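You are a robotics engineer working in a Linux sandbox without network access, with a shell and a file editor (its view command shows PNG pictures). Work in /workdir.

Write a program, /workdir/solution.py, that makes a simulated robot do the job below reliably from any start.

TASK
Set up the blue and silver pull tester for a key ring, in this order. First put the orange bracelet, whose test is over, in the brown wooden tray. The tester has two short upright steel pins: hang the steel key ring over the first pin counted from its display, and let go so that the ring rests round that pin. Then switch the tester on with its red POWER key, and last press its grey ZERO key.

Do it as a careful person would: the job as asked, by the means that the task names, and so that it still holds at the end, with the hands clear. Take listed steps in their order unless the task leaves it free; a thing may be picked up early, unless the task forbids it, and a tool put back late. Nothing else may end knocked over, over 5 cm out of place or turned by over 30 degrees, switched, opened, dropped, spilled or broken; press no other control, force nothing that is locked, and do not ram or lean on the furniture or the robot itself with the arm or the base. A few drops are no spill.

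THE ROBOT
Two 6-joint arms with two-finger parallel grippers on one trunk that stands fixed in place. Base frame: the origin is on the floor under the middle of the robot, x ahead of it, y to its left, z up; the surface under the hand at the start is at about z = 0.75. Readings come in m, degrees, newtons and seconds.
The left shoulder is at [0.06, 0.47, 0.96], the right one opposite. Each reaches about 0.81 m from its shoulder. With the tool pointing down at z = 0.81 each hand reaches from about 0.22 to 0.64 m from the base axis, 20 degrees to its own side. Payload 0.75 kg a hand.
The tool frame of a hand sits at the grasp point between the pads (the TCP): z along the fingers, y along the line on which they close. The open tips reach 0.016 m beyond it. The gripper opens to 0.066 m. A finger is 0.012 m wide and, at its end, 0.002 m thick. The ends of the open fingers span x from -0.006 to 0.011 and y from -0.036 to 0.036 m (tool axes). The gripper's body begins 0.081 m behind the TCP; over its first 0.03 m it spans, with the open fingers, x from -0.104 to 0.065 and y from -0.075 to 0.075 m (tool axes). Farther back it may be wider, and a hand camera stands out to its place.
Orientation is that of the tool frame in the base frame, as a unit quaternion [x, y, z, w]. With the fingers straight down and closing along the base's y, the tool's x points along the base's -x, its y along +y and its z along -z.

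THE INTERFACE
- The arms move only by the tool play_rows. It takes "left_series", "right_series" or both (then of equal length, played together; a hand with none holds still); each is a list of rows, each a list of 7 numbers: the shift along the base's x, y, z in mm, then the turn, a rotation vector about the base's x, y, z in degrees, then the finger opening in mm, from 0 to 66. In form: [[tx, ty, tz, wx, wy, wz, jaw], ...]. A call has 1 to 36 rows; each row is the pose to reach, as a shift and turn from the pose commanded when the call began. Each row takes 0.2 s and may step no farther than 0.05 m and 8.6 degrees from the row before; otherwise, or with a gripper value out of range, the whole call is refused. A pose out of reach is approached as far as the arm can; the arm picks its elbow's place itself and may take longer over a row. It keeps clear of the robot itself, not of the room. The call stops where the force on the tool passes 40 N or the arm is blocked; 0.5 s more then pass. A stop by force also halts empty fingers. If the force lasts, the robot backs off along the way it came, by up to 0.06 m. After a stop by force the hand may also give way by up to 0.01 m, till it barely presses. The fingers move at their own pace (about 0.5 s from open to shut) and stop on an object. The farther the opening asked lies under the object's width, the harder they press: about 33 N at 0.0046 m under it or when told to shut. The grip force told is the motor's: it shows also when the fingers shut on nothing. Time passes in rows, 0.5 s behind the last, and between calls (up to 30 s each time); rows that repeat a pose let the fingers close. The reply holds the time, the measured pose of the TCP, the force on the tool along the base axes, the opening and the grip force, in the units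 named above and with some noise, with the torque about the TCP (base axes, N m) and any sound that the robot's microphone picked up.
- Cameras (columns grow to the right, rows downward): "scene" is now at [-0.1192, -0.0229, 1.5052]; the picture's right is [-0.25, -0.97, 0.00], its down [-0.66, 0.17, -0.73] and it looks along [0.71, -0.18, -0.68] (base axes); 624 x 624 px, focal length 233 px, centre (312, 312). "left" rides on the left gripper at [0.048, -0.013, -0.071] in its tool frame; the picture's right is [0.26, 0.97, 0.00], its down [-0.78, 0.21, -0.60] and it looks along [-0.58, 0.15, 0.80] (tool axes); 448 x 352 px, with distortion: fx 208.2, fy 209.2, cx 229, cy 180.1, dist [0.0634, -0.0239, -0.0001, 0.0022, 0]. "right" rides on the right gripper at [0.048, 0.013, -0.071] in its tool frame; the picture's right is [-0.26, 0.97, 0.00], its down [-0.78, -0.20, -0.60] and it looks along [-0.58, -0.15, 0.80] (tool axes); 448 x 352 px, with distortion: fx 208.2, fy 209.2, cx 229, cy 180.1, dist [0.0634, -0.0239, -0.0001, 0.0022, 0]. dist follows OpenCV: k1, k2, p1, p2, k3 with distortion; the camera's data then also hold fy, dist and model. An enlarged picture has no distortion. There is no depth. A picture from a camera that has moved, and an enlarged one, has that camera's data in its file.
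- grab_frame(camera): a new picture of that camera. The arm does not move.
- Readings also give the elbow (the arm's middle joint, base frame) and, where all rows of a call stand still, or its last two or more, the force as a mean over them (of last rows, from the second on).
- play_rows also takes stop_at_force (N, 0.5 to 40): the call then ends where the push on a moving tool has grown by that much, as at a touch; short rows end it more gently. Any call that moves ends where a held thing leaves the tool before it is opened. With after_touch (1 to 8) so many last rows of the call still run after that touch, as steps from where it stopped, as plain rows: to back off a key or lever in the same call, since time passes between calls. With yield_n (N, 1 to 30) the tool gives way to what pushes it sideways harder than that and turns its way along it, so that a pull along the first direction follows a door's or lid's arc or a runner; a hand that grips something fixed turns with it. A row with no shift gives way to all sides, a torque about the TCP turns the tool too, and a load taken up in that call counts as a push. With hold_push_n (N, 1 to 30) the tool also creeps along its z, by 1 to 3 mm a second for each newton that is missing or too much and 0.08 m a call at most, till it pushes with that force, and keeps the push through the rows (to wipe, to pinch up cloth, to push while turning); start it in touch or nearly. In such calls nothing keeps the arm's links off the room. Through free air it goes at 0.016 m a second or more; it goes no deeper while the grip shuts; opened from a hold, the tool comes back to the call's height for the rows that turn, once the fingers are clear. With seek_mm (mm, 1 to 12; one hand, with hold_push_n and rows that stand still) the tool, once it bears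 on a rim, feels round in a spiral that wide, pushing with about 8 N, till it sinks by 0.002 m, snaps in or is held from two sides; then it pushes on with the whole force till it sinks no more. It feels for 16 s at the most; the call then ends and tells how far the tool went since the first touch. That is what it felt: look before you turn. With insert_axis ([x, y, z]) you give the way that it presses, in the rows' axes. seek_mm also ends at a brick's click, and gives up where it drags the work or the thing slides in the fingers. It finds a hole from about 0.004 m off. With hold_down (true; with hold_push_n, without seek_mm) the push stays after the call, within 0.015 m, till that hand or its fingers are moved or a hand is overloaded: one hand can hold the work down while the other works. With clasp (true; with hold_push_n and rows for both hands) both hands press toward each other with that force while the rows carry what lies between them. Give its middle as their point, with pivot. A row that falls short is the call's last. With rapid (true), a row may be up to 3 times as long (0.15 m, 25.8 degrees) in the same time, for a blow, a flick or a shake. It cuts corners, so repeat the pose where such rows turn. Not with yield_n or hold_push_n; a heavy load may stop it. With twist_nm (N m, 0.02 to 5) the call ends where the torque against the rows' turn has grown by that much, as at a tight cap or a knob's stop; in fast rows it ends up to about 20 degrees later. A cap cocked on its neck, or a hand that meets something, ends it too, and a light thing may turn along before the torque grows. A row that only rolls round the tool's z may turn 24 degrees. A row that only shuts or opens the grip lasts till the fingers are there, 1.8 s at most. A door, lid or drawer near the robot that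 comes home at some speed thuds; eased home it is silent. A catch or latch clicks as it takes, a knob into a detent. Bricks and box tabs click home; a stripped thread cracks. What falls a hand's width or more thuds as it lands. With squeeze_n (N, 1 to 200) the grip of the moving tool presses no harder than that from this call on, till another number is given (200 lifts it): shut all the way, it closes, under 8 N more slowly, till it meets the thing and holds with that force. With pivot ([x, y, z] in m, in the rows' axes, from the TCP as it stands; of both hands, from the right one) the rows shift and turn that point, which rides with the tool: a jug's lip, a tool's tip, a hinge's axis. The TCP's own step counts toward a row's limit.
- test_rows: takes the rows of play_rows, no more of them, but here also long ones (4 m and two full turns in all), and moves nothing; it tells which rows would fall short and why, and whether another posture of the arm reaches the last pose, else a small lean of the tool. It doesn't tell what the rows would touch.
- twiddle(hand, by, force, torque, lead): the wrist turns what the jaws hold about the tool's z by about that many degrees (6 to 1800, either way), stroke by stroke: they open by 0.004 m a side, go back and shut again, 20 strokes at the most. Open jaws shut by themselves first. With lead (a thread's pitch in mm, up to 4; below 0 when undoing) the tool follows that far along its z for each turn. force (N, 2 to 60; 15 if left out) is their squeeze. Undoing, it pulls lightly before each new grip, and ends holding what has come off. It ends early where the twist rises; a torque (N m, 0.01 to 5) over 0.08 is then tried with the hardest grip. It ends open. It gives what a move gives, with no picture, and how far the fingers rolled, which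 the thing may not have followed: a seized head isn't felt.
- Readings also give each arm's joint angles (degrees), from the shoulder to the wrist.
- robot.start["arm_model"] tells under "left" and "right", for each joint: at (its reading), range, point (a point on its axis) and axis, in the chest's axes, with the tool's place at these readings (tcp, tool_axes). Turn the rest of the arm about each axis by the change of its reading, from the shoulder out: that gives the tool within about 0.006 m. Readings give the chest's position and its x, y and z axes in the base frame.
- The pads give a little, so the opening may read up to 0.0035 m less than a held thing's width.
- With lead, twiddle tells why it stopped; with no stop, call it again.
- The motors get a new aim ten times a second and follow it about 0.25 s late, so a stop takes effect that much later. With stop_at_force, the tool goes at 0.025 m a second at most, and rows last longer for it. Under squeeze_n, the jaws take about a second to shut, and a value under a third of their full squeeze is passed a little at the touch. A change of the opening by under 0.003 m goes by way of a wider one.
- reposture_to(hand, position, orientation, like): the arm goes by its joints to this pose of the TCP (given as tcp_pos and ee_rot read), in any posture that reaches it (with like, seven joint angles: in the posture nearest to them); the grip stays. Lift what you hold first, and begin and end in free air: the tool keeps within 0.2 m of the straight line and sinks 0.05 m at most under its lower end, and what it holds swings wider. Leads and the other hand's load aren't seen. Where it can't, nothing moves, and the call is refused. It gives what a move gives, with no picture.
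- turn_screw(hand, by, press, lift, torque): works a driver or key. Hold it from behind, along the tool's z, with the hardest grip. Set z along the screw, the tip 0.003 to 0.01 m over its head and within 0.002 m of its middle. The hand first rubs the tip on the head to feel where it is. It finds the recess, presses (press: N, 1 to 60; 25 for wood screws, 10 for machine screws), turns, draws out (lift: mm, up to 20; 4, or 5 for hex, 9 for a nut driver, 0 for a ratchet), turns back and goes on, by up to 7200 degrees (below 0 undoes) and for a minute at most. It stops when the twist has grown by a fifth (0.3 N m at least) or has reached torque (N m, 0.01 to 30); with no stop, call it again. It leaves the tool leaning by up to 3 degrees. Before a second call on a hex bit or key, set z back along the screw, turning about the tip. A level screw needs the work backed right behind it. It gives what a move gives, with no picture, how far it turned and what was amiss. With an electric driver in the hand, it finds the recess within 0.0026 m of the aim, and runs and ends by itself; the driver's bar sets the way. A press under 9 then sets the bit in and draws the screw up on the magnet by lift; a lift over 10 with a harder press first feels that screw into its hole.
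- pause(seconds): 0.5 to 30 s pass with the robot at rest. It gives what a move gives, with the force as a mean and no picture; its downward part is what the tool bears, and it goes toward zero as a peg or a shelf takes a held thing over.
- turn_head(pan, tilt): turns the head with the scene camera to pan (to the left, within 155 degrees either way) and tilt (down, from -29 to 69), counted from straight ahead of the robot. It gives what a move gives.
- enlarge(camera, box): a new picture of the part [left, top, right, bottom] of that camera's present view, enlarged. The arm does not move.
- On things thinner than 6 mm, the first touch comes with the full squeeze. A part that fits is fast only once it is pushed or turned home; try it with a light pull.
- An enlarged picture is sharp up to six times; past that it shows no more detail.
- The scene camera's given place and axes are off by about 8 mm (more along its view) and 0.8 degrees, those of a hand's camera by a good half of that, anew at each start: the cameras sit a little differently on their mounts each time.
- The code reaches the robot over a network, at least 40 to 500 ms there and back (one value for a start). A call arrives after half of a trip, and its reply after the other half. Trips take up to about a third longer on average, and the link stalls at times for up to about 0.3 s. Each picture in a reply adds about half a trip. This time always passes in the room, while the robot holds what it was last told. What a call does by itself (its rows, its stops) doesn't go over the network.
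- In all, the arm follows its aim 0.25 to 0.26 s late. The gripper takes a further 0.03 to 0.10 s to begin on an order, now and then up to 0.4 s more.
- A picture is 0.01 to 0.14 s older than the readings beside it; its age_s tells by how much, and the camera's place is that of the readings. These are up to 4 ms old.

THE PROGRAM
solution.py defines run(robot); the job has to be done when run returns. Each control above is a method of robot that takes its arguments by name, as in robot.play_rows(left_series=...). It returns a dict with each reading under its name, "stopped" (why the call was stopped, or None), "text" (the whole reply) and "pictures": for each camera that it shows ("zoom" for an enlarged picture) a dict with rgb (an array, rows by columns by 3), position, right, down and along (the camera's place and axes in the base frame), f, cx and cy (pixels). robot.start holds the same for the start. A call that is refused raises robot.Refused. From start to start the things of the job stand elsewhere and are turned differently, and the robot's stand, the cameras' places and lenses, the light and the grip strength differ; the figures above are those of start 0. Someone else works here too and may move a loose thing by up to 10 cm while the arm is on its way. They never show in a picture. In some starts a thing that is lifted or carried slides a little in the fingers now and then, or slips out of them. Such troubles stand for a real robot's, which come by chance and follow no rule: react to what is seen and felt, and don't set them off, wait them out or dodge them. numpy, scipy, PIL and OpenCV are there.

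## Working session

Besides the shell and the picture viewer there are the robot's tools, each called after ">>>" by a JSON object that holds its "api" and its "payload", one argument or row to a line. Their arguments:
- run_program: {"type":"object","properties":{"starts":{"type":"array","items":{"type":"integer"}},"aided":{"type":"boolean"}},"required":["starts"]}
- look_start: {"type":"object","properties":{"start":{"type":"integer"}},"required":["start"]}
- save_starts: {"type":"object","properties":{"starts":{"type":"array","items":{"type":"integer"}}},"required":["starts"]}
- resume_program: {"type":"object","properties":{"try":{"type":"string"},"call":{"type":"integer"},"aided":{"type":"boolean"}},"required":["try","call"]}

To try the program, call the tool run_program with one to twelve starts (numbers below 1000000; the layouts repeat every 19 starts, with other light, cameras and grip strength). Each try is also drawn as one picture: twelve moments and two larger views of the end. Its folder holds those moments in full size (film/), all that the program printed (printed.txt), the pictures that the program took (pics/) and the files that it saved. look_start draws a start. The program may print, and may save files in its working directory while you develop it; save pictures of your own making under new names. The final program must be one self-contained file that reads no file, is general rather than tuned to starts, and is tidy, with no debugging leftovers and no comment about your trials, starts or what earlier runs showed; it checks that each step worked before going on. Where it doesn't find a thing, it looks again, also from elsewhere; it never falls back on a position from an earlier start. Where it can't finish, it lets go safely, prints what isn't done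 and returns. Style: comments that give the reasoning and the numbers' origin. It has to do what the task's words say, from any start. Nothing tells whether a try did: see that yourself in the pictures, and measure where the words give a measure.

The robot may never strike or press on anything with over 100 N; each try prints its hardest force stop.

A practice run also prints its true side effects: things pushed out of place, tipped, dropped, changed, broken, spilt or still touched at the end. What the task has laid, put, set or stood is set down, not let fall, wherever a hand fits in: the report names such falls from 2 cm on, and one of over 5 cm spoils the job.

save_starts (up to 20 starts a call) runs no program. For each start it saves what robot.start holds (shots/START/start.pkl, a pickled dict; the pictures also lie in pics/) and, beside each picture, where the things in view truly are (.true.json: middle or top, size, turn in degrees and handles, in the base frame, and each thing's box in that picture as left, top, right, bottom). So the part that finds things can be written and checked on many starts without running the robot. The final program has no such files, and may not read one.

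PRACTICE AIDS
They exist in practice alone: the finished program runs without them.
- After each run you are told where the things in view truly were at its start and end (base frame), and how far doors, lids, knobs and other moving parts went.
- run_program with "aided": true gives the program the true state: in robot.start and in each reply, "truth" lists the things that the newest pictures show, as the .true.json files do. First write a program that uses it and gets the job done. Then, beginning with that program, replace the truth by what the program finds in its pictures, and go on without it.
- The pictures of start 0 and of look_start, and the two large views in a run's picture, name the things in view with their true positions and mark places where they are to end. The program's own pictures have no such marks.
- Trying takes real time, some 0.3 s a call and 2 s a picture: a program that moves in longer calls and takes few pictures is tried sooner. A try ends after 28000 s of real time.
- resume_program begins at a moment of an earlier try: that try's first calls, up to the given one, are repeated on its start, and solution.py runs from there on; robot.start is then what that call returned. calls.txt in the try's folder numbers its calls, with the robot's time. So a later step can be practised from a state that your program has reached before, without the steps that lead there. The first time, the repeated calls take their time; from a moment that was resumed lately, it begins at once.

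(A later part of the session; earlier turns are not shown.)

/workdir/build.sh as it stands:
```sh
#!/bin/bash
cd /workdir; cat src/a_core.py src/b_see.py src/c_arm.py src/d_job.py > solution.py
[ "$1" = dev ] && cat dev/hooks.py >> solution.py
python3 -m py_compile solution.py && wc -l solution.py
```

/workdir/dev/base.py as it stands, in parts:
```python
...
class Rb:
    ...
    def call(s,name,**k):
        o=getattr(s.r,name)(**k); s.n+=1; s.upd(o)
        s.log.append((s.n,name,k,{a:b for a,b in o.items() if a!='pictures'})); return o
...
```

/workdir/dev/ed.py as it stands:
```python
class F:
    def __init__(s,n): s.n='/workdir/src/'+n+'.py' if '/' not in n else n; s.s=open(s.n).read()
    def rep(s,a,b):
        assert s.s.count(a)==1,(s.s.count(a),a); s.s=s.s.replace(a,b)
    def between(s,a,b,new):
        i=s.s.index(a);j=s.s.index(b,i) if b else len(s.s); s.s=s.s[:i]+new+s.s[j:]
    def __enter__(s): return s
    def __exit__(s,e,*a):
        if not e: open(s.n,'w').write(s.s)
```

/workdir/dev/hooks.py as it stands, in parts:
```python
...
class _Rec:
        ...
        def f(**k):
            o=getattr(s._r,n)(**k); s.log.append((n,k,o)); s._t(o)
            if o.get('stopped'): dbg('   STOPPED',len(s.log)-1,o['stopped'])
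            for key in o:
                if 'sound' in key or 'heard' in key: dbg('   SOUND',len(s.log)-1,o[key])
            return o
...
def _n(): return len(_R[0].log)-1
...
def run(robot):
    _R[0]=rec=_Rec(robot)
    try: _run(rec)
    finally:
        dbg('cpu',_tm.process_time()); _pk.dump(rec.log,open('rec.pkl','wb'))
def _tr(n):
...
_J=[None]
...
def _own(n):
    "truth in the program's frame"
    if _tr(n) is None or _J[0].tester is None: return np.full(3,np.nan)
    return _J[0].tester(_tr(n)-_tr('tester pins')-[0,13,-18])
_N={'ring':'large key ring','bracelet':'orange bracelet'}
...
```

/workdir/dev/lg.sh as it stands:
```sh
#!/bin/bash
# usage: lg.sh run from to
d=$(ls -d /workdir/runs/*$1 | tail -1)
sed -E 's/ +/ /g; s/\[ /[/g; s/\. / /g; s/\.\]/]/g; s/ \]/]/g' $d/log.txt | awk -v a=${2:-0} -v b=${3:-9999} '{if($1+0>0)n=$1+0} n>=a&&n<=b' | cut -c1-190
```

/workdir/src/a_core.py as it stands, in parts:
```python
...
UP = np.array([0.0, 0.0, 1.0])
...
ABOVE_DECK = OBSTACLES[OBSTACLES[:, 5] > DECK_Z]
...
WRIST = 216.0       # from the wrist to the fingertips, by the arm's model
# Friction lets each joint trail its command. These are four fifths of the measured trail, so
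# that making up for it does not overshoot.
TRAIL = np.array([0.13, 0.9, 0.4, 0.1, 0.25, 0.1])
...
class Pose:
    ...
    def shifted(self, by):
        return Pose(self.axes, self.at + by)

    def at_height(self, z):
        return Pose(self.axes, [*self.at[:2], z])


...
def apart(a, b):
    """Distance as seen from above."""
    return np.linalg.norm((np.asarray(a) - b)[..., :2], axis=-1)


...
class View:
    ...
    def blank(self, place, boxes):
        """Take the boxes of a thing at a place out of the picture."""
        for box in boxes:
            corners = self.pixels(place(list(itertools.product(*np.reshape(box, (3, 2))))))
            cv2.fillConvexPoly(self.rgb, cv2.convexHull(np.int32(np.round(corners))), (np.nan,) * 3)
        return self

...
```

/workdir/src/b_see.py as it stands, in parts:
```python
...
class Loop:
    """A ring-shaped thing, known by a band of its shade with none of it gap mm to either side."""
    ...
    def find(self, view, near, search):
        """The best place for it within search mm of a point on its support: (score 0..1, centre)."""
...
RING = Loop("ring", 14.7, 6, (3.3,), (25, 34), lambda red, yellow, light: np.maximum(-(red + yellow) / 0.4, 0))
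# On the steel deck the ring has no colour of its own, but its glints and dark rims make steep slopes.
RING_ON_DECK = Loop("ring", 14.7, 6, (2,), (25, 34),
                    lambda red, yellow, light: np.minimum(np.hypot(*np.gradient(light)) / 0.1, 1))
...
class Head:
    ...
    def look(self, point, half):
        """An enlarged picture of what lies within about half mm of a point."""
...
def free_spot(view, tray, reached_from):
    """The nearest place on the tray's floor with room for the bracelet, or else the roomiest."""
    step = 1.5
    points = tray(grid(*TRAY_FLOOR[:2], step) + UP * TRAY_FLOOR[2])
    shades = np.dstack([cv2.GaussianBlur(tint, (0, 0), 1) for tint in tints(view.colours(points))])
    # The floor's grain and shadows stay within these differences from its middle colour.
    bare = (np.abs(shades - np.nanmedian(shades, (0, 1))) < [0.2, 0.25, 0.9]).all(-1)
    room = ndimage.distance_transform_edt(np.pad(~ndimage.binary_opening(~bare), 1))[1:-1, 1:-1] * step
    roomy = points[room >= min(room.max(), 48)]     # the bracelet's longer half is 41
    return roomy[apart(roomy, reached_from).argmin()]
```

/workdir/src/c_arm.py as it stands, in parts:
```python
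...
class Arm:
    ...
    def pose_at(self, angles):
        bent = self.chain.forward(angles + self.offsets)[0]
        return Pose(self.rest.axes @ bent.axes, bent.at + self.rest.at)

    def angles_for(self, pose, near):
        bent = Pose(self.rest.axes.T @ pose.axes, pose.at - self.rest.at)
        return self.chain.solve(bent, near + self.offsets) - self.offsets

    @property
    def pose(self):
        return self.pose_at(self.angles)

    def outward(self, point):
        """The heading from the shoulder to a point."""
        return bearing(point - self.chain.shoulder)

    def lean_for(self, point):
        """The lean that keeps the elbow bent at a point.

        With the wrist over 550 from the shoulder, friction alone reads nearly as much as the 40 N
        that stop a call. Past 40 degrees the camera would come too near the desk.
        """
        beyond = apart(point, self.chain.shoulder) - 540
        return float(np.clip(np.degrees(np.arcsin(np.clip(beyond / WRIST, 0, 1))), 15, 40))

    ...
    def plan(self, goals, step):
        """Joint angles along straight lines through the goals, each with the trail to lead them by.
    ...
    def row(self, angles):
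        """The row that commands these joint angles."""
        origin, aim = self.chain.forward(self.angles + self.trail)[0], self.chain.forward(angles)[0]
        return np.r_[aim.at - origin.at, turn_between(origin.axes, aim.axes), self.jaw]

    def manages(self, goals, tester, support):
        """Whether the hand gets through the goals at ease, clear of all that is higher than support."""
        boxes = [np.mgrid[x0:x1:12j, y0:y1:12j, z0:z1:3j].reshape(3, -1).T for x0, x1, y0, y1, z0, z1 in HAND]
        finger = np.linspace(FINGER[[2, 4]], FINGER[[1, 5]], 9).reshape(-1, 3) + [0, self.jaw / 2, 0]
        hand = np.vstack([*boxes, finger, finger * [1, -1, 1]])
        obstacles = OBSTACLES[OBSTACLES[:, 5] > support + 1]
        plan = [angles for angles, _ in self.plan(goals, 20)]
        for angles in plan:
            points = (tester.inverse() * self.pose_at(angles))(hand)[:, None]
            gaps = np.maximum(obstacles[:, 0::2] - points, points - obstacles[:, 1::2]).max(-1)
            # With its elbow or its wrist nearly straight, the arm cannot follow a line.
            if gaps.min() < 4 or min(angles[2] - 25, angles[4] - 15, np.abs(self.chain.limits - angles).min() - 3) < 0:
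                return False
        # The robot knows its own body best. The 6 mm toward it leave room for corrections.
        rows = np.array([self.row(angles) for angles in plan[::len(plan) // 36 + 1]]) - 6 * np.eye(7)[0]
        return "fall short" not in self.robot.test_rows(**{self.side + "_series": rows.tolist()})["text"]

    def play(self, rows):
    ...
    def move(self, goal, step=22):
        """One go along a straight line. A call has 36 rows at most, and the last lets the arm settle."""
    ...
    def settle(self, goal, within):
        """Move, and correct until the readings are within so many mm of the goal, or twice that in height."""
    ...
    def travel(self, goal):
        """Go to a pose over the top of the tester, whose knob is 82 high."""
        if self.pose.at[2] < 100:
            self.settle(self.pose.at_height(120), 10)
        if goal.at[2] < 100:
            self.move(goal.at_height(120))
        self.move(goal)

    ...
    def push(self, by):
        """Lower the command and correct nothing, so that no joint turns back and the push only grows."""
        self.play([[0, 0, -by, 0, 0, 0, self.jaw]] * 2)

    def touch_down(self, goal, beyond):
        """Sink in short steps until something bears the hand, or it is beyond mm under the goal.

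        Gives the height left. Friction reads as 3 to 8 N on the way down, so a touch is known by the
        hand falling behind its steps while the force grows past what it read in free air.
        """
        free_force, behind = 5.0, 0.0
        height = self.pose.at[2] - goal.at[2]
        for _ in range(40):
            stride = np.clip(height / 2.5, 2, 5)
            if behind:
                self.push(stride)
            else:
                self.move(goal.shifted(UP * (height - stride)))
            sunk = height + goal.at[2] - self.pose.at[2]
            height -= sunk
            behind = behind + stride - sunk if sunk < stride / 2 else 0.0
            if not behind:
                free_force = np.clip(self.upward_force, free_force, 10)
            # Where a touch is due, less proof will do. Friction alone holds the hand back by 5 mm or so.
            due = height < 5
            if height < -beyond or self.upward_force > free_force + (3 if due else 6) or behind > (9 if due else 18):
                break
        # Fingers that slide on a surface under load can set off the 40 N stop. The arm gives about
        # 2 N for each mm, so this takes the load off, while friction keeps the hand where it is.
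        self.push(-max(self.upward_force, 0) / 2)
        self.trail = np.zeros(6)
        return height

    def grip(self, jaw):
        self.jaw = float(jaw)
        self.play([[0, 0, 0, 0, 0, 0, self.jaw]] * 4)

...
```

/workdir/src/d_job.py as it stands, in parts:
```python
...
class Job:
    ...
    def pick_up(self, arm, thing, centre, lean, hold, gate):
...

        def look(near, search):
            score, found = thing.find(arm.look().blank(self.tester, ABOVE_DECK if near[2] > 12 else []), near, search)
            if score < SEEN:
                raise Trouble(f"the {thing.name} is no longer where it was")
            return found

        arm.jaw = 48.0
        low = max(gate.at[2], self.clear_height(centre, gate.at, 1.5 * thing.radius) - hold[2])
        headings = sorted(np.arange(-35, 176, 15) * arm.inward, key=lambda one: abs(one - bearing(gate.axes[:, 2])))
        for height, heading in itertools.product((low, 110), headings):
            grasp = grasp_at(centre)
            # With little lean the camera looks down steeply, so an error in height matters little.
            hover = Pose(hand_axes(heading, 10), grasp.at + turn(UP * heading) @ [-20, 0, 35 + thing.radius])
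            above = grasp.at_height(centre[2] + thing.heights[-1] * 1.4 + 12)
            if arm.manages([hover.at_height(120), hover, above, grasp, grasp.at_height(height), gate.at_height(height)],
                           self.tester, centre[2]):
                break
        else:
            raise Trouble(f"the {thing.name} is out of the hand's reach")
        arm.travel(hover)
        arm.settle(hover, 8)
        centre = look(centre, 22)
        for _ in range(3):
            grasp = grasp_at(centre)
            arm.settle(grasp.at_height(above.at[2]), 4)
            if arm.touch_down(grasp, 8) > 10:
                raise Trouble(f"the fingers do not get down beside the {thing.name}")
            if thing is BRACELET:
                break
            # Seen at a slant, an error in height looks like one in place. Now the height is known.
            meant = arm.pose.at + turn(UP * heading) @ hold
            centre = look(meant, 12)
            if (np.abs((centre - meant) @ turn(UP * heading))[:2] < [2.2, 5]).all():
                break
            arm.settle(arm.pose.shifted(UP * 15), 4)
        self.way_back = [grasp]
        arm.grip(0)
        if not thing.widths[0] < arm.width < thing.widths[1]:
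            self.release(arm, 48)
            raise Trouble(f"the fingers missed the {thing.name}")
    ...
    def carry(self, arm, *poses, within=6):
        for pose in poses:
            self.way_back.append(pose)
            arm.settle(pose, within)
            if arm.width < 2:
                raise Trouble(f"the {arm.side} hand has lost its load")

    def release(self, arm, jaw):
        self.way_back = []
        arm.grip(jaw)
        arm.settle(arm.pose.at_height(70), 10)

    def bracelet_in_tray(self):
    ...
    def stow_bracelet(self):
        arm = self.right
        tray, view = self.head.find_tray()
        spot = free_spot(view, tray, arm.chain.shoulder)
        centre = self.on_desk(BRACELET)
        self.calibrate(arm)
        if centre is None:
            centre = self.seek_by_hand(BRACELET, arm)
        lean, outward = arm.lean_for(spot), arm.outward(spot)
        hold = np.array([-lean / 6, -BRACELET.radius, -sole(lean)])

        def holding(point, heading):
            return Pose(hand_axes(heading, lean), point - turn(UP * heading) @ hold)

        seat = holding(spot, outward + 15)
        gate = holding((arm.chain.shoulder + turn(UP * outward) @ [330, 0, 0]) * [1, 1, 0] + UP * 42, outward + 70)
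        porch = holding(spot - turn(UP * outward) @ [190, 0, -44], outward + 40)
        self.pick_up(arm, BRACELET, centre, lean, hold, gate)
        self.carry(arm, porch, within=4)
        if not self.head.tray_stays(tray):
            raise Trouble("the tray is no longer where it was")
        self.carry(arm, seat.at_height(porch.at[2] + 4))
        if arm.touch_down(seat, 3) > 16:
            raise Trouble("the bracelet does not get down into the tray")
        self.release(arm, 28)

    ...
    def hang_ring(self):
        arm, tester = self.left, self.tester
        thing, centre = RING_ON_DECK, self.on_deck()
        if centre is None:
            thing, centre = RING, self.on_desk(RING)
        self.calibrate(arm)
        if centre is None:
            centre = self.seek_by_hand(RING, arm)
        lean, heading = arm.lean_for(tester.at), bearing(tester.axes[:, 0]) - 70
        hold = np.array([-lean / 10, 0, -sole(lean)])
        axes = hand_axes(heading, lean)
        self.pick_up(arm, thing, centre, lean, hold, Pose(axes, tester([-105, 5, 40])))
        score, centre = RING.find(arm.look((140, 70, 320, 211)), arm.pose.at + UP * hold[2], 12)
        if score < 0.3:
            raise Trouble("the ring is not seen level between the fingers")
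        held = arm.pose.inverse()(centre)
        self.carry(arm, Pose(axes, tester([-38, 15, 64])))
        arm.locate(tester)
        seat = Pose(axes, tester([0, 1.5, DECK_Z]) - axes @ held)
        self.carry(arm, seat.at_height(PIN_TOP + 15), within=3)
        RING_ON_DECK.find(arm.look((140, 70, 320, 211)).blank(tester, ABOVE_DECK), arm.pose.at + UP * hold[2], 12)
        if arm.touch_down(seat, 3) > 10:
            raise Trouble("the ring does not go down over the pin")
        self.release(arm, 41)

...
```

```bash
cd /workdir && sed -i 's/RING_ON_DECK/RING_BY_GLINT/g' src/*.py && PYTHONPATH=dev python3 - <<'E'
from ed import F
with F('c_arm') as f:
    f.rep('''    def outward(self''','''    @property
    def stretched(self):
        """Whether the elbow is so straight that friction can read as the 40 N that stop a call."""
        return self.angles[2] < 48

    def outward(self''')
    f.rep("15, 40))","15, 42))")
    f.rep("def manages(self, goals, tester, support):","def manages(self, goals, tester, support, margin):")
    f.between("        # The robot knows its own body","        return \"fall","""        # The robot knows its own body best. Corrections and the lead take the command nearer and lower.
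        rows = np.array([self.row(angles) for angles in plan[::len(plan) // 36 + 1]])
        rows[:, :3] -= [margin / 2, 0, margin]
""")
    f.rep('''        if self.pose.at[2] < 100:
            self.settle(''','''        if self.stretched:
            # Raising the shoulder and bending the elbow one after the other halves that reading.
            for step in ([0, -2, 0, 0, 0, 0], [0, 0, 2.5, 0, 0, 0]):
                self.play([self.row(self.angles + np.multiply(step, count)) for count in range(1, 10)])
                self.trail = np.sign(step) * TRAIL
        if self.pose.at[2] < 100:
            self.settle(''')
    f.between("            if behind:\n","    def grip(",'''            if behind or self.stretched:
                self.push(stride)
            else:
                self.move(goal.shifted(UP * (height - stride)))
            sunk = height + goal.at[2] - self.pose.at[2]
            height -= sunk
            behind = behind + stride - sunk if sunk < stride / 2 else 0.0
            if not behind:
                free_force = np.clip(self.upward_force, free_force, 9)
            # Where a touch is due, less proof will do. Friction alone can hold the hand back by 25 mm.
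            if height < -beyond or self.upward_force > free_force + (3 if height < 5 else 6) or behind > 30:
                break
        # Fingers that slide on a surface under load can set off the 40 N stop, so the touch is
        # eased to 8 N. The arm gives 2.5 N for each mm at most.
        if self.upward_force > 9:
            self.push((8 - self.upward_force) / 2.5)
        return height

''')
with F('b_see') as f:
    f.rep('''    roomy = points[''','''    room[apart(points, reached_from) > REACH] = 0
    roomy = points[''')
with F('a_core') as f:
    f.rep("# Friction lets each","REACH = 720.0       # from the shoulder, as seen from above, with the hand at its greatest lean\n# Friction lets each")
with F('d_job') as f:
    f.rep("for height, heading in itertools.product((low, 110), headings):","for (height, margin), heading in itertools.product(((low, 24), (low, 10), (110, 10)), headings):")
    f.rep("self.tester, centre[2]):","self.tester, centre[2], margin):")
    f.rep('''        def look(near, search):
            score, found = thing.find(''','''        def look(loop, near, search):
            score, found = loop.find(''')
    f.rep("look(centre, 22)","look(thing, centre, 22)")
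    f.rep("look(meant, 12)","look(RING_BY_GLINT, meant, 10)")
    f.rep("        arm.settle(arm.pose.at_height(70), 10)\n","")
    f.rep("self.carry(arm, seat.at_height(porch.at[2] + 4))","arm.move(seat.at_height(porch.at[2] + 4), step=8)")
    f.rep("self.carry(arm, porch, within=4)","self.carry(arm, porch, within=3)")
    f.rep("        score, centre = RING.find(arm.look((140","        RING.find(arm.look((140, 70, 320, 211)), arm.pose.at + UP * hold[2], 12)\n        score, centre = RING_BY_GLINT.find(arm.look((140")
    f.rep("320, 211)).blank(tester, ABOVE_DECK), arm","320, 211)), arm")
with F('/workdir/dev/hooks.py') as f:
    f.s+='''_FINDS=[]
_f0=Loop.find
def _f1(s,v,near,search):
    r=_f0(s,v,near,search)
    if search<400: _FINDS.append(dict(call=_n(),name=s.name,glint=s is RING_BY_GLINT,rgb=v.rgb.astype(np.float16),pose=(v.pose.axes,v.pose.at),focal=v.focal,centre=v.centre,near=near,search=search,res=r,true=_own(_N[s.name]),tester=(_J[0].tester.axes,_J[0].tester.at)))
    return r
Loop.find=_f1
'''
    f.rep("_pk.dump(rec.log,open('rec.pkl','wb'))","_pk.dump(_FINDS,open('finds.pkl','wb'));_pk.dump([(n,k,o if n!='play_rows' else {a:b for a,b in o.items() if a!='pictures'}) for n,k,o in rec.log],open('rec.pkl','wb'))")
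E
cat > dev/sum.sh <<'E'
#!/bin/bash
# usage: sum.sh runprefix [pattern]
for d in /workdir/runs/$1*; do echo == $(basename $d); /workdir/dev/lg.sh $(basename $d) | grep -E "${2:-find (ring|brace)|touch_down|grip|STOP|PRINT|manages True|SOUND}" | grep -vE "find ring 0.[123].* 18\] err \[-?[0-9]{3}|find bracelet 0.[01]" | cut -c1-120; done
E
chmod +x dev/sum.sh; ./build.sh dev; du -sh runs; df -h . | tail -1
```

```text
1053 solution.py
1.3G	runs
/dev/vda        252G  2.7G   79G   4% /
```

>>> {"api": "run_program", "payload": {
  "starts": [17,3,5,7],
  "aided": true
}}

```text
start 17: the program ran to its end; ended at 264 s after 164 calls; force stops 1, the hardest at 40 N; side effects: none; picture: runs/013_start17/film.png
truly, at the start (base frame, m): orange bracelet middle [0.352, -0.083, 0.759], turned -144.0 degrees; wooden tray top [0.715, -0.28, 0.754], turned -90.0 degrees; large key ring middle [0.222, 0.029, 0.752], turned -35.0 degrees; tester pins top [0.525, 0.08, 0.768], turned -90.0 degrees; tester power key middle [0.501, 0.202, 0.798], slid to -0.0 (shut 0.0, open 0.002); tester zero key middle [0.501, 0.17, 0.798], slid to -0.0 (shut 0.0, open 0.002); tester slide middle [0.525, -0.003, 0.789], slid to -0.0 (shut 0.0, open 0.045); counter clear key middle [0.506, -0.164, 0.787], slid to -0.0 (shut 0.0, open 0.002); counter add key middle [0.506, -0.196, 0.787], slid to -0.0 (shut 0.0, open 0.002); fuser plunger middle [0.6, 0.33, 0.886], slid to -0.0 (shut 0.0, open 0.022); tally counter middle [0.52, -0.18, 0.767], turned -90.0 degrees; blue zip pull middle [0.485, 0.388, 0.754], turned -85.0 degrees
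truly, at the end (base frame, m): orange bracelet middle [0.746, -0.256, 0.764], turned 164.0 degrees; wooden tray top [0.715, -0.28, 0.754], turned -90.0 degrees; large key ring middle [0.527, 0.092, 0.77], turned 42.0 degrees; tester pins top [0.525, 0.08, 0.768], turned -90.0 degrees; tester power key middle [0.501, 0.202, 0.798], slid to -0.0 (shut 0.0, open 0.002); tester zero key middle [0.501, 0.17, 0.798], slid to -0.0 (shut 0.0, open 0.002); order card middle [0.31, 0.7, 0.75], turned -86.0 degrees; rubber stamp middle [0.5, 0.64, 0.789], turned -80.0 degrees; length of olive paracord middle [0.478, -0.643, 0.752]; length of olive paracord middle [0.466, -0.663, 0.752]; fuser power key middle [0.57, 0.475, 0.792], slid to -0.0 (shut 0.0, open 0.002); blue zip pull middle [0.485, 0.388, 0.754], turned -85.0 degrees; lighter button middle [0.348, -0.786, 0.755], slid to -0.0 (shut 0.0, open 0.004); yellow lighter middle [0.313, -0.795, 0.756], turned -177.0 degrees; ink pad middle [0.43, 0.78, 0.757], turned -90.0 degrees; fuser plunger middle [0.6, 0.33, 0.886], slid to -0.0 (shut 0.0, open 0.022)
truly, parts that move: tester power key slides from 0 (shut) to 2 (open) mm: -0 at the start, -0 to 1.2 on the way, -0 at the end; tester zero key slides from 0 (shut) to 2 (open) mm: -0 at the start, -0 to 1.5 on the way, -0 at the end; tester slide slides from 0 (shut) to 45 (open) mm: -0 at the start, -0 to -0 on the way, -0 at the end; counter clear key slides from 0 (shut) to 2 (open) mm: -0 at the start, -0 to -0 on the way, -0 at the end; counter add key slides from 0 (shut) to 2 (open) mm: -0 at the start, -0 to -0 on the way, -0 at the end; fuser plunger slides from 0 (shut) to 22 (open) mm: -0 at the start, -0 to -0 on the way, -0 at the end; fuser power key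 slides from 0 (shut) to 2 (open) mm: -0 at the start, -0 to -0 on the way, -0 at the end; jig slider slides from 0 (shut) to 80 (open) mm: 0 at the start, 0 to 0 on the way, 0 at the end
Trouble: stopped in row 4 (left hand): the force on the tool passed its limit at 40 N (the readings are from after the stop); the commanded pose is now the measured one
All four steps are done.

start 3: the program ran to its end; ended at 238 s after 196 calls; force stops 0; side effects: ring is still touched; picture: runs/013_start3/film.png
truly, at the start (base frame, m): orange bracelet middle [0.32, -0.182, 0.759], turned -26.0 degrees; wooden tray top [0.715, -0.28, 0.754], turned -90.0 degrees; large key ring middle [0.234, 0.084, 0.752], turned -8.0 degrees; tester pins top [0.525, 0.08, 0.768], turned -90.0 degrees; tester power key middle [0.501, 0.202, 0.798], slid to -0.0 (shut 0.0, open 0.002); tester zero key middle [0.501, 0.17, 0.798], slid to -0.0 (shut 0.0, open 0.002); counter clear key middle [0.506, -0.164, 0.787], slid to -0.0 (shut 0.0, open 0.002); counter add key middle [0.506, -0.196, 0.787], slid to -0.0 (shut 0.0, open 0.002); tester slide middle [0.525, -0.003, 0.789], slid to -0.0 (shut 0.0, open 0.045); tally counter middle [0.52, -0.18, 0.767], turned -90.0 degrees; black buckle middle [0.528, -0.316, 0.754], turned -20.0 degrees; fuser plunger middle [0.6, 0.33, 0.886], slid to -0.0 (shut 0.0, open 0.022); jig slider middle [0.685, 0.0, 0.783], slid to 0.0 (shut 0.0, open 0.08); blue zip pull middle [0.485, 0.388, 0.754], turned -85.0 degrees; tan zip pull middle [0.64, -0.287, 0.759], turned -96.0 degrees
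truly, at the end (base frame, m): orange bracelet middle [0.742, -0.256, 0.764], turned -96.0 degrees; wooden tray top [0.713, -0.277, 0.754], turned -90.0 degrees; large key ring middle [0.309, 0.543, 1.046], turned -151.0 degrees; tester pins top [0.525, 0.08, 0.768], turned -90.0 degrees; tester power key middle [0.501, 0.202, 0.798], slid to -0.0 (shut 0.0, open 0.002); tester zero key middle [0.501, 0.17, 0.798], slid to -0.0 (shut 0.0, open 0.002); order card middle [0.31, 0.7, 0.75], turned -86.0 degrees; rubber stamp middle [0.5, 0.64, 0.789], turned -80.0 degrees; fuser power key middle [0.57, 0.475, 0.792], slid to -0.0 (shut 0.0, open 0.002); length of olive paracord middle [0.478, -0.643, 0.752]; length of olive paracord middle [0.466, -0.663, 0.752]; blue zip pull middle [0.485, 0.388, 0.754], turned -85.0 degrees; ink pad middle [0.43, 0.78, 0.757], turned -90.0 degrees; lighter button middle [0.348, -0.786, 0.755], slid to -0.0 (shut 0.0, open 0.004); yellow lighter middle [0.313, -0.795, 0.756], turned -177.0 degrees; fuser plunger middle [0.6, 0.33, 0.886], slid to -0.0 (shut 0.0, open 0.022)
truly, parts that move: tester power key slides from 0 (shut) to 2 (open) mm: -0 at the start, -0 to -0 on the way, -0 at the end; tester zero key slides from 0 (shut) to 2 (open) mm: -0 at the start, -0 to -0 on the way, -0 at the end; counter clear key slides from 0 (shut) to 2 (open) mm: -0 at the start, -0 to -0 on the way, -0 at the end; counter add key slides from 0 (shut) to 2 (open) mm: -0 at the start, -0 to -0 on the way, -0 at the end; tester slide slides from 0 (shut) to 45 (open) mm: -0 at the start, -0 to -0 on the way, -0 at the end; fuser plunger slides from 0 (shut) to 22 (open) mm: -0 at the start, -0 to -0 on the way, -0 at the end; jig slider slides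 from 0 (shut) to 80 (open) mm: 0 at the start, 0 to 0 on the way, 0 at the end; fuser power key slides from 0 (shut) to 2 (open) mm: -0 at the start, -0 to -0 on the way, -0 at the end
Trouble: the fingers missed the ring
Trouble: the left hand has lost its load
Trouble: the ring is not seen
Trouble: the ring is not seen
Trouble: the ring is not seen
Trouble: the ring is not seen
Not done: hang the ring over the first pin; switch the tester on; press ZERO

start 5: the program ran to its end; ended at 235 s after 175 calls; force stops 0; side effects: none; picture: runs/013_start5/film.png
truly, at the start (base frame, m): orange bracelet middle [0.253, -0.06, 0.759], turned 58.0 degrees; wooden tray top [0.715, -0.28, 0.754], turned -90.0 degrees; large key ring middle [0.359, 0.139, 0.752], turned 175.0 degrees; tester pins top [0.525, 0.08, 0.768], turned -90.0 degrees; tester power key middle [0.501, 0.202, 0.798], slid to -0.0 (shut 0.0, open 0.002); tester zero key middle [0.501, 0.17, 0.798], slid to -0.0 (shut 0.0, open 0.002); fuser plunger middle [0.6, 0.33, 0.886], slid to -0.0 (shut 0.0, open 0.022); counter clear key middle [0.506, -0.164, 0.787], slid to -0.0 (shut 0.0, open 0.002); counter add key middle [0.506, -0.196, 0.787], slid to -0.0 (shut 0.0, open 0.002); blue zip pull middle [0.485, 0.388, 0.754], turned -85.0 degrees; tester slide middle [0.525, -0.003, 0.789], slid to -0.0 (shut 0.0, open 0.045); tally counter middle [0.52, -0.18, 0.767], turned -90.0 degrees; cord end fuser middle [0.6, 0.4, 0.813], turned -90.0 degrees; fuser power key middle [0.57, 0.475, 0.792], slid to -0.0 (shut 0.0, open 0.002); black buckle middle [0.528, -0.316, 0.754], turned -20.0 degrees; bracelet jig middle [0.685, 0.02, 0.784], turned -90.0 degrees
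truly, at the end (base frame, m): orange bracelet middle [0.753, -0.246, 0.764], turned -49.0 degrees; wooden tray top [0.729, -0.289, 0.754], turned -90.0 degrees; large key ring middle [0.527, 0.094, 0.77], turned -91.0 degrees; tester pins top [0.525, 0.08, 0.768], turned -90.0 degrees; tester power key middle [0.501, 0.202, 0.798], slid to -0.0 (shut 0.0, open 0.002); tester zero key middle [0.501, 0.17, 0.798], slid to -0.0 (shut 0.0, open 0.002); order card middle [0.31, 0.7, 0.75], turned -86.0 degrees; rubber stamp middle [0.5, 0.64, 0.789], turned -80.0 degrees; length of olive paracord middle [0.478, -0.643, 0.752]; length of olive paracord middle [0.466, -0.663, 0.752]; ink pad middle [0.43, 0.78, 0.757], turned -90.0 degrees; lighter button middle [0.348, -0.786, 0.755], slid to -0.0 (shut 0.0, open 0.004); fuser power key middle [0.57, 0.475, 0.792], slid to -0.0 (shut 0.0, open 0.002); yellow lighter middle [0.313, -0.795, 0.756], turned -177.0 degrees; length of olive paracord middle [0.53, -0.604, 0.752]; blue zip pull middle [0.485, 0.388, 0.754], turned -85.0 degrees
truly, parts that move: tester power key slides from 0 (shut) to 2 (open) mm: -0 at the start, -0 to 1.5 on the way, -0 at the end; tester zero key slides from 0 (shut) to 2 (open) mm: -0 at the start, -0 to 1.5 on the way, -0 at the end; fuser plunger slides from 0 (shut) to 22 (open) mm: -0 at the start, -0 to -0 on the way, -0 at the end; counter clear key slides from 0 (shut) to 2 (open) mm: -0 at the start, -0 to -0 on the way, -0 at the end; counter add key slides from 0 (shut) to 2 (open) mm: -0 at the start, -0 to -0 on the way, -0 at the end; tester slide slides from 0 (shut) to 45 (open) mm: -0 at the start, -0 to -0 on the way, -0 at the end; fuser power key slides from 0 (shut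) to 2 (open) mm: -0 at the start, -0 to -0 on the way, -0 at the end; jig slider slides from 0 (shut) to 80 (open) mm: 0 at the start, 0 to 0 on the way, 0 at the end
Trouble: stopped in row 5 (left hand): the held thing left the tool; the commanded pose is now the measured one
All four steps are done.

start 7: the program ran to its end; ended at 197 s after 144 calls; force stops 0; side effects: none; picture: runs/013_start7/film.png
truly, at the start (base frame, m): orange bracelet middle [0.339, -0.03, 0.759], turned -120.0 degrees; wooden tray top [0.665, -0.28, 0.754], turned -90.0 degrees; large key ring middle [0.277, 0.223, 0.752], turned -4.0 degrees; tester pins top [0.475, 0.08, 0.768], turned -90.0 degrees; tester power key middle [0.451, 0.202, 0.798], slid to -0.0 (shut 0.0, open 0.002); tester zero key middle [0.451, 0.17, 0.798], slid to -0.0 (shut 0.0, open 0.002); counter clear key middle [0.456, -0.164, 0.787], slid to -0.0 (shut 0.0, open 0.002); fuser plunger middle [0.55, 0.33, 0.886], slid to -0.0 (shut 0.0, open 0.022); tester slide middle [0.475, -0.003, 0.789], slid to -0.0 (shut 0.0, open 0.045); counter add key middle [0.456, -0.196, 0.787], slid to -0.0 (shut 0.0, open 0.002); tally counter middle [0.47, -0.18, 0.767], turned -90.0 degrees; blue zip pull middle [0.435, 0.388, 0.754], turned -85.0 degrees; cord end fuser middle [0.55, 0.4, 0.813], turned -90.0 degrees; fuser power key middle [0.52, 0.475, 0.792], slid to -0.0 (shut 0.0, open 0.002); black buckle middle [0.478, -0.316, 0.754], turned -20.0 degrees; black buckle tongue middle [0.472, -0.332, 0.754], turned -20.0 degrees
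truly, at the end (base frame, m): orange bracelet middle [0.697, -0.247, 0.764], turned -162.0 degrees; wooden tray top [0.665, -0.28, 0.754], turned -90.0 degrees; large key ring middle [0.476, 0.092, 0.77], turned -1.0 degrees; tester pins top [0.475, 0.08, 0.768], turned -90.0 degrees; tester power key middle [0.451, 0.202, 0.798], slid to -0.0 (shut 0.0, open 0.002); tester zero key middle [0.451, 0.17, 0.798], slid to -0.0 (shut 0.0, open 0.002); rubber stamp middle [0.45, 0.64, 0.789], turned -80.0 degrees; order card middle [0.26, 0.7, 0.75], turned -86.0 degrees; fuser power key middle [0.52, 0.475, 0.792], slid to -0.0 (shut 0.0, open 0.002); length of olive paracord middle [0.428, -0.643, 0.752]; length of olive paracord middle [0.416, -0.663, 0.752]; fuser plunger middle [0.55, 0.33, 0.886], slid to -0.0 (shut 0.0, open 0.022); blue zip pull middle [0.435, 0.388, 0.754], turned -85.0 degrees; ink pad middle [0.38, 0.78, 0.757], turned -90.0 degrees; length of olive paracord middle [0.479, -0.605, 0.752]; red bead middle [0.632, 0.719, 0.897], turned -90.0 degrees
truly, parts that move: tester power key slides from 0 (shut) to 2 (open) mm: -0 at the start, -0 to 1.5 on the way, -0 at the end; tester zero key slides from 0 (shut) to 2 (open) mm: -0 at the start, -0 to 1.5 on the way, -0 at the end; counter clear key slides from 0 (shut) to 2 (open) mm: -0 at the start, -0 to -0 on the way, -0 at the end; fuser plunger slides from 0 (shut) to 22 (open) mm: -0 at the start, -0 to -0 on the way, -0 at the end; tester slide slides from 0 (shut) to 45 (open) mm: -0 at the start, -0 to -0 on the way, -0 at the end; counter add key slides from 0 (shut) to 2 (open) mm: -0 at the start, -0 to -0 on the way, -0 at the end; fuser power key slides from 0 (shut) to 2 (open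) mm: -0 at the start, -0 to -0 on the way, -0 at the end; jig slider slides from 0 (shut) to 80 (open) mm: 0 at the start, 0 to 0 on the way, 0 at the end
All four steps are done.
```

```bash
cd /workdir && dev/sum.sh 013 "find ring|touch_down|grip|STOP|PRINT|manages True|SOUND" | grep -v "err \[-\?[0-9]\{2,\}" | grep -v "not seen"; dev/lg.sh 013_start5 38 62 | grep -v fit
```

```text
== 013_start17
17 manages True 85 [322.5 -68.7 33]
32 touch_down 3.3 [322 -71.9 6.6]
33 grip (0,) w 7.5 [321.7 -70.7 6.8] Fz 7.7 obj [-6 -32.4 4.2] tilt 3
53 touch_down 5.0 [737.6 -217.2 12.6]
54 grip (28,) w 28.4 [737 -216.9 9.7] Fz 6.9 obj [-10 -38.1 4.3] tilt 0
67 find ring 0.56 [223.5 33 0] err [-2.4 0.1] rel [-226.5 33]
68 find ring 0.59 [225 33 0] err [-0.9 0.1] rel [1.5 0]
84 manages True -160 [223.5 32.4 16.6]
88 find ring 0.99 [230.5 26 0] err [4.6 -6.9] rel [5.5 -7]
95 touch_down 4.1 [229.1 23.4 5.5]
96 find ring 0.65 [232.1 26.5 4.1] err [6.2 -6.4] rel [1.5 2.5]
106 touch_down -0.1 [230.5 25.7 5.4]
107 find ring 0.60 [232.5 26.7 4] err [6.6 -6.2] rel [0.5 0.5]
108 grip (0,) w 27.7 [230.2 25.3 5] Fz 11.0 obj [-1.8 -8.4 -2] tilt 8
112 find ring 0.59 [422.3 104.5 33] err [4.1 -3.5] rel [0.5 2.5]
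113 find ring 0.66 [421.3 105.5 33] err [3.1 -2.5] rel [-0.5 3.5]
117 find ring 0.42 [526.9 96.5 57.3] err [-0.3 -0] rel [-1.5 3.5]
130 touch_down 1.8 [532.4 90.7 21.1]
131 grip (41,) w 40.6 [534 90.9 21.1] Fz 9.0 obj [-4.4 -1.3 -1.1] tilt 0
137 find ring 0.61 [531 94 18] err [-0.2 -0.5] rel [2.1 56.7]
143 grip (0,) w 0.0 [494.9 213.5 106.1] Fz 2.1 
 STOPPED 145 stopped in row 4 (left hand): the force on the tool passed its limit at 40 N (the readings are from after t
 SOUND 145 click
PRINT Trouble: stopped in row 4 (left hand): the force on the tool passed its limit at 40 N (the readings are from after
156 grip (0,) w 0.0 [491.6 184.9 104.7] Fz -0.2 
 SOUND 158 click
PRINT All four steps are done.
== 013_start3
17 manages True 85 [281.1 -175.4 33]
30 touch_down 6.9 [283.4 -172.8 10]
31 grip (0,) w 7.0 [282.5 -173 9.7] Fz 8.1 obj [-22.1 -27.9 5.3] tilt 10
52 touch_down 2.7 [730.1 -220.8 10.1]
53 grip (28,) w 27.8 [730.8 -222.5 10.4] Fz 0.1 obj [-13.4 -34 3.6] tilt 0
66 find ring 0.76 [228 81 0] err [-0.7 0.6] rel [-222 81]
67 find ring 0.84 [229 80.5 0] err [0.3 0.1] rel [1 -0.5]
82 manages True -145 [227.8 79.6 16.6]
86 find ring 0.98 [229 84 0] err [0.3 3.6] rel [0 3.5]
93 touch_down 1.4 [229 83.7 2.7]
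94 find ring 0.70 [229.7 85 1.4] err [1.1 4.7] rel [-0.5 0.5]
95 grip (0,) w 0.0 [227.5 83.1 2.8] Fz 7.2 obj [-11.6 2.9 37.2] tilt 90
96 grip (48,) w 48.1 [227.6 82.9 2.9] Fz -0.8 obj [-41.7 22.5 -0.9] tilt 0
PRINT Trouble: the fingers missed the ring
104 find ring 0.87 [274.5 88.5 0] err [-0.1 0] rel [-175.5 88.5]
105 find ring 0.97 [274 88 0] err [-0.6 -0.5] rel [-0.5 -0.5]
106 manages True -70 [274.5 86.6 16.6]
110 find ring 0.85 [273 91.5 0] err [-1.6 3] rel [-1 3.5]
118 touch_down 1.9 [274 89.4 3.3]
119 find ring 0.76 [271.5 93.3 2] err [-3.1 4.9] rel [-2 2.5]
128 touch_down -0.4 [272.6 91.7 2.9]
129 find ring 0.77 [271.6 93.1 1.6] err [-3 4.7] rel [-0.5 0]
130 grip (0,) w 27.8 [272.1 91.3 2.9] Fz 5.9 obj [6.7 1.3 -0.9] tilt 2
PRINT Trouble: the left hand has lost its load
143 find ring 0.37 [290 43.3 0] err [7.3 -15.2] rel [0 -26.7]
156 find ring 0.37 [290 182.7 0] err [9.6 -14.8] rel [0 -17.3]
158 find ring 0.37 [292.7 39.3 0] err [8 -16.2] rel [2.7 -30.7]
173 find ring 0.37 [295.3 39.3 0] err [8.6 -16.2] rel [5.3 -30.7]
188 find ring 0.34 [292.7 38 0] err [8 -17.5] rel [2.7 -32]
PRINT Not done: hang the ring over the first pin; switch the tester on; press ZERO
== 013_start5
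20 manages True 145 [238.7 -97.8 33]
33 touch_down 4.6 [239 -92.3 7.9]
34 grip (0,) w 9.2 [239.7 -91.4 7.8] Fz 9.2 obj [-8.6 -27.5 3.2] tilt 3
55 touch_down 7.9 [744.9 -231.6 15.6]
56 grip (28,) w 28.6 [744.4 -235.9 8.8] Fz 8.0 obj [4 -31.7 5.2] tilt 0
69 find ring 0.85 [370.5 124.5 0] err [-0.5 -0.4] rel [-79.5 124.5]
70 find ring 0.96 [370.5 125 0] err [-0.5 0.1] rel [0 0.5]
75 manages True -70 [371.2 123 16.6]
79 find ring 0.80 [371.5 124 0] err [0.5 -0.9] rel [1 -1]
87 touch_down 0.5 [372.5 122.4 2.2]
88 find ring 0.76 [369.2 125.3 0.4] err [-1.8 0.5] rel [-2.5 1]
89 grip (0,) w 27.9 [372.4 120.3 2.6] Fz 5.4 obj [-3.1 1.8 -0.6] tilt 1
93 find ring 0.57 [432.1 84.9 37.9] err [0.2 -0.8] rel [0.5 1.5]
94 find ring 0.57 [432.1 84.9 37.9] err [0.2 -0.8] rel [0.5 1.5]
 STOPPED 95 stopped in row 5 (left hand): the held thing left the tool; the commanded pose is now the measured one
PRINT Trouble: stopped in row 5 (left hand): the held thing left the tool; the commanded pose is now the measured one
102 find ring 0.61 [457.5 115.5 0] err [-0.5 -0.1] rel [7.5 115.5]
103 find ring 0.73 [456.5 116 0] err [-1.5 0.4] rel [-1 0.5]
104 manages True -25 [458.4 115.1 16.6]
108 find ring 0.72 [457.5 114.5 0] err [-0.5 -1.1] rel [1 -1.5]
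117 touch_down 0.8 [460.6 113.1 2.6]
118 find ring 0.62 [456.7 114.5 0.8] err [-1.3 -1.1] rel [-2 0.5]
119 grip (0,) w 28.2 [462 113.5 2.8] Fz 8.2 obj [-1.8 1.5 0.2] tilt 2
124 find ring 0.54 [433.6 85.1 38.9] err [0.7 -1.6] rel [1 1]
125 find ring 0.54 [432.1 84.6 38.9] err [-0.8 -2.1] rel [-0.5 0.5]
129 find ring 0.50 [534.5 79.1 58.1] err [-3.3 -1.4] rel [-2.5 0]
141 touch_down 0.9 [538.3 78.5 20.7]
142 grip (41,) w 40.3 [536.9 77.9 20.8] Fz 8.9 obj [-0.8 2.3 -0.8] tilt 0
147 find ring 0.60 [536.7 78.3 18] err [-2.2 -1.1] rel [0 58.1]
153 grip (0,) w 0.0 [504.1 197.6 99.8] Fz 0.0 
 SOUND 155 click
167 grip (0,) w 0.0 [503.3 166.4 101.2] Fz -0.5 
 SOUND 169 click
PRINT All four steps are done.
== 013_start7
17 manages True 85 [299 -24.8 33]
32 touch_down 3.4 [299.6 -25.9 6.1]
33 grip (0,) w 6.1 [295.2 -23.8 5.8] Fz 7.7 obj [-3.8 -31.4 5.2] tilt 4
56 touch_down 2.6 [673.8 -222.6 9.4]
57 grip (28,) w 27.4 [674 -224.5 7.2] Fz 6.3 obj [-3.8 -32.7 6.8] tilt 0
68 find ring 0.88 [271.5 219 0] err [-0.2 0.3] rel [-178.5 219]
69 find ring 0.94 [271 218.5 0] err [-0.7 -0.2] rel [-0.5 -0.5]
74 manages True -85 [271.1 217 16.6]
78 find ring 0.94 [272.5 219 0] err [0.8 0.3] rel [1.5 0.5]
85 touch_down 2.1 [273.8 217.5 3.3]
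86 find ring 0.55 [271.1 220.5 2] err [-0.6 1.8] rel [-2.5 1.5]
87 grip (0,) w 27.8 [270.8 217.2 3.1] Fz 9.3 obj [1.6 0.8 -1.1] tilt 3
91 find ring 0.50 [365.1 91.3 34.9] err [-0.8 -0.8] rel [2 -2.5]
92 find ring 0.61 [365.6 92.3 34.9] err [-0.3 0.2] rel [2.5 -1.5]
96 find ring 0.50 [466.1 86.4 60] err [-2.8 -1.1] rel [-1 -3]
110 touch_down 1.6 [468.5 88.9 21]
111 grip (41,) w 40.6 [471 89.7 21.3] Fz 8.2 obj [2.6 -2.1 -1.3] tilt 0
116 find ring 0.65 [469.3 86.6 18] err [-0.6 0.2] rel [0.7 57.4]
122 grip (0,) w 0.0 [434 208.4 106.3] Fz 2.3 
 SOUND 124 click
136 grip (0,) w 0.0 [436.1 177 103.4] Fz -0.3 
 SOUND 138 click
PRINT All four steps are done.
38 move r [344.5 -369.3 45.3] err [0.2 -0.1 0.1] [0.1 0.2 -0.1] Fz 6.9 w 7.1 q [-7 17 138 63 48 -144] obj [-9.4 -36.6 -1.5] tilt 9
39 move r [545.6 -299 51.3] err [4.8 -2.8 -6.8] [-1 -0.1 0] Fz 6.3 w 7.0 q [9 32 107 73 29 -107] obj [-3.6 -36.9 -1.6] tilt 10
40 move r [545.6 -299 51.3] err [-3.3 0 -4.2] [-0.2 0.8 -0.2] Fz -9.3 w 7.0 q [9 31 108 73 30 -107] obj [-4 -36.8 -3.2] tilt 11
41 move r [545.6 -299 51.3] err [0.6 1 0.8] [0.3 0.1 -0.1] Fz -9.6 w 6.8 q [9 30 108 74 30 -107] obj [-3.8 -36.9 -3.2] tilt 11
43 move r [740.6 -238.8 55.3] err [1.8 -4.4 -4.5] [-1.4 -0.1 -0.1] Fz 2.9 w 6.8 q [17 60 48 18 31 -24] obj [1.4 -33 0.1] tilt 11
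44 push 5.0 [742.5 -242.6 46.2] Fz 4.5 obj [1.5 -32.6 0.8] tilt 11
45 push 5.0 [742.6 -242.2 41.8] Fz 5.6 obj [1.5 -32 0.2] tilt 11
46 push 5.0 [742.5 -241.9 37.5] Fz 6.7 obj [1.5 -32.3 0.5] tilt 11
47 push 5.0 [742.5 -241.7 33.2] Fz 6.8 obj [1.4 -32.5 0.8] tilt 11
48 push 5.0 [742.4 -241.6 28.1] Fz 6.6 obj [1.4 -32.7 0.9] tilt 11
49 push 5.0 [742.5 -241.6 23.7] Fz 8.0 obj [1.3 -32.7 0.3] tilt 11
50 push 5.0 [744.7 -240.6 24.1] Fz 10.4 obj [1.1 -32.6 0.9] tilt 10
51 push 5.0 [743.3 -235.7 17.7] Fz 5.8 obj [1.2 -32.6 5.3] tilt 9
52 push 4.1 [744 -234.4 17.8] Fz 4.9 obj [0.4 -32.6 5.2] tilt 9
53 push 4.2 [744.5 -231.6 16] Fz 12.1 obj [-0.5 -33 8] tilt 9
54 push 3.5 [744.4 -231.5 15.2] Fz 14.4 obj [0.9 -32.8 7.8] tilt 9
55 push -2.6 [744.9 -231.6 15.6] Fz 12.8 obj [0.6 -32.5 7.4] tilt 9
55 touch_down 7.9 [744.9 -231.6 15.6]
56 grip (28,) w 28.6 [744.4 -235.9 8.8] Fz 8.0 obj [4 -31.7 5.2] tilt 0
59 move r [680.6 -259.1 120] err [7.7 1.3 10.9] [-0.3 -0.7 -0.1] Fz -7.6 w 28.4 q [17 43 63 16 39 -21] 
60 move r [299.8 -559.9 300.1] err [-7 -2.8 23.6] [-0.2 -1.9 0] Fz -8.9 w 28.4 q [-21 -22 107 2 92 -20] 
```

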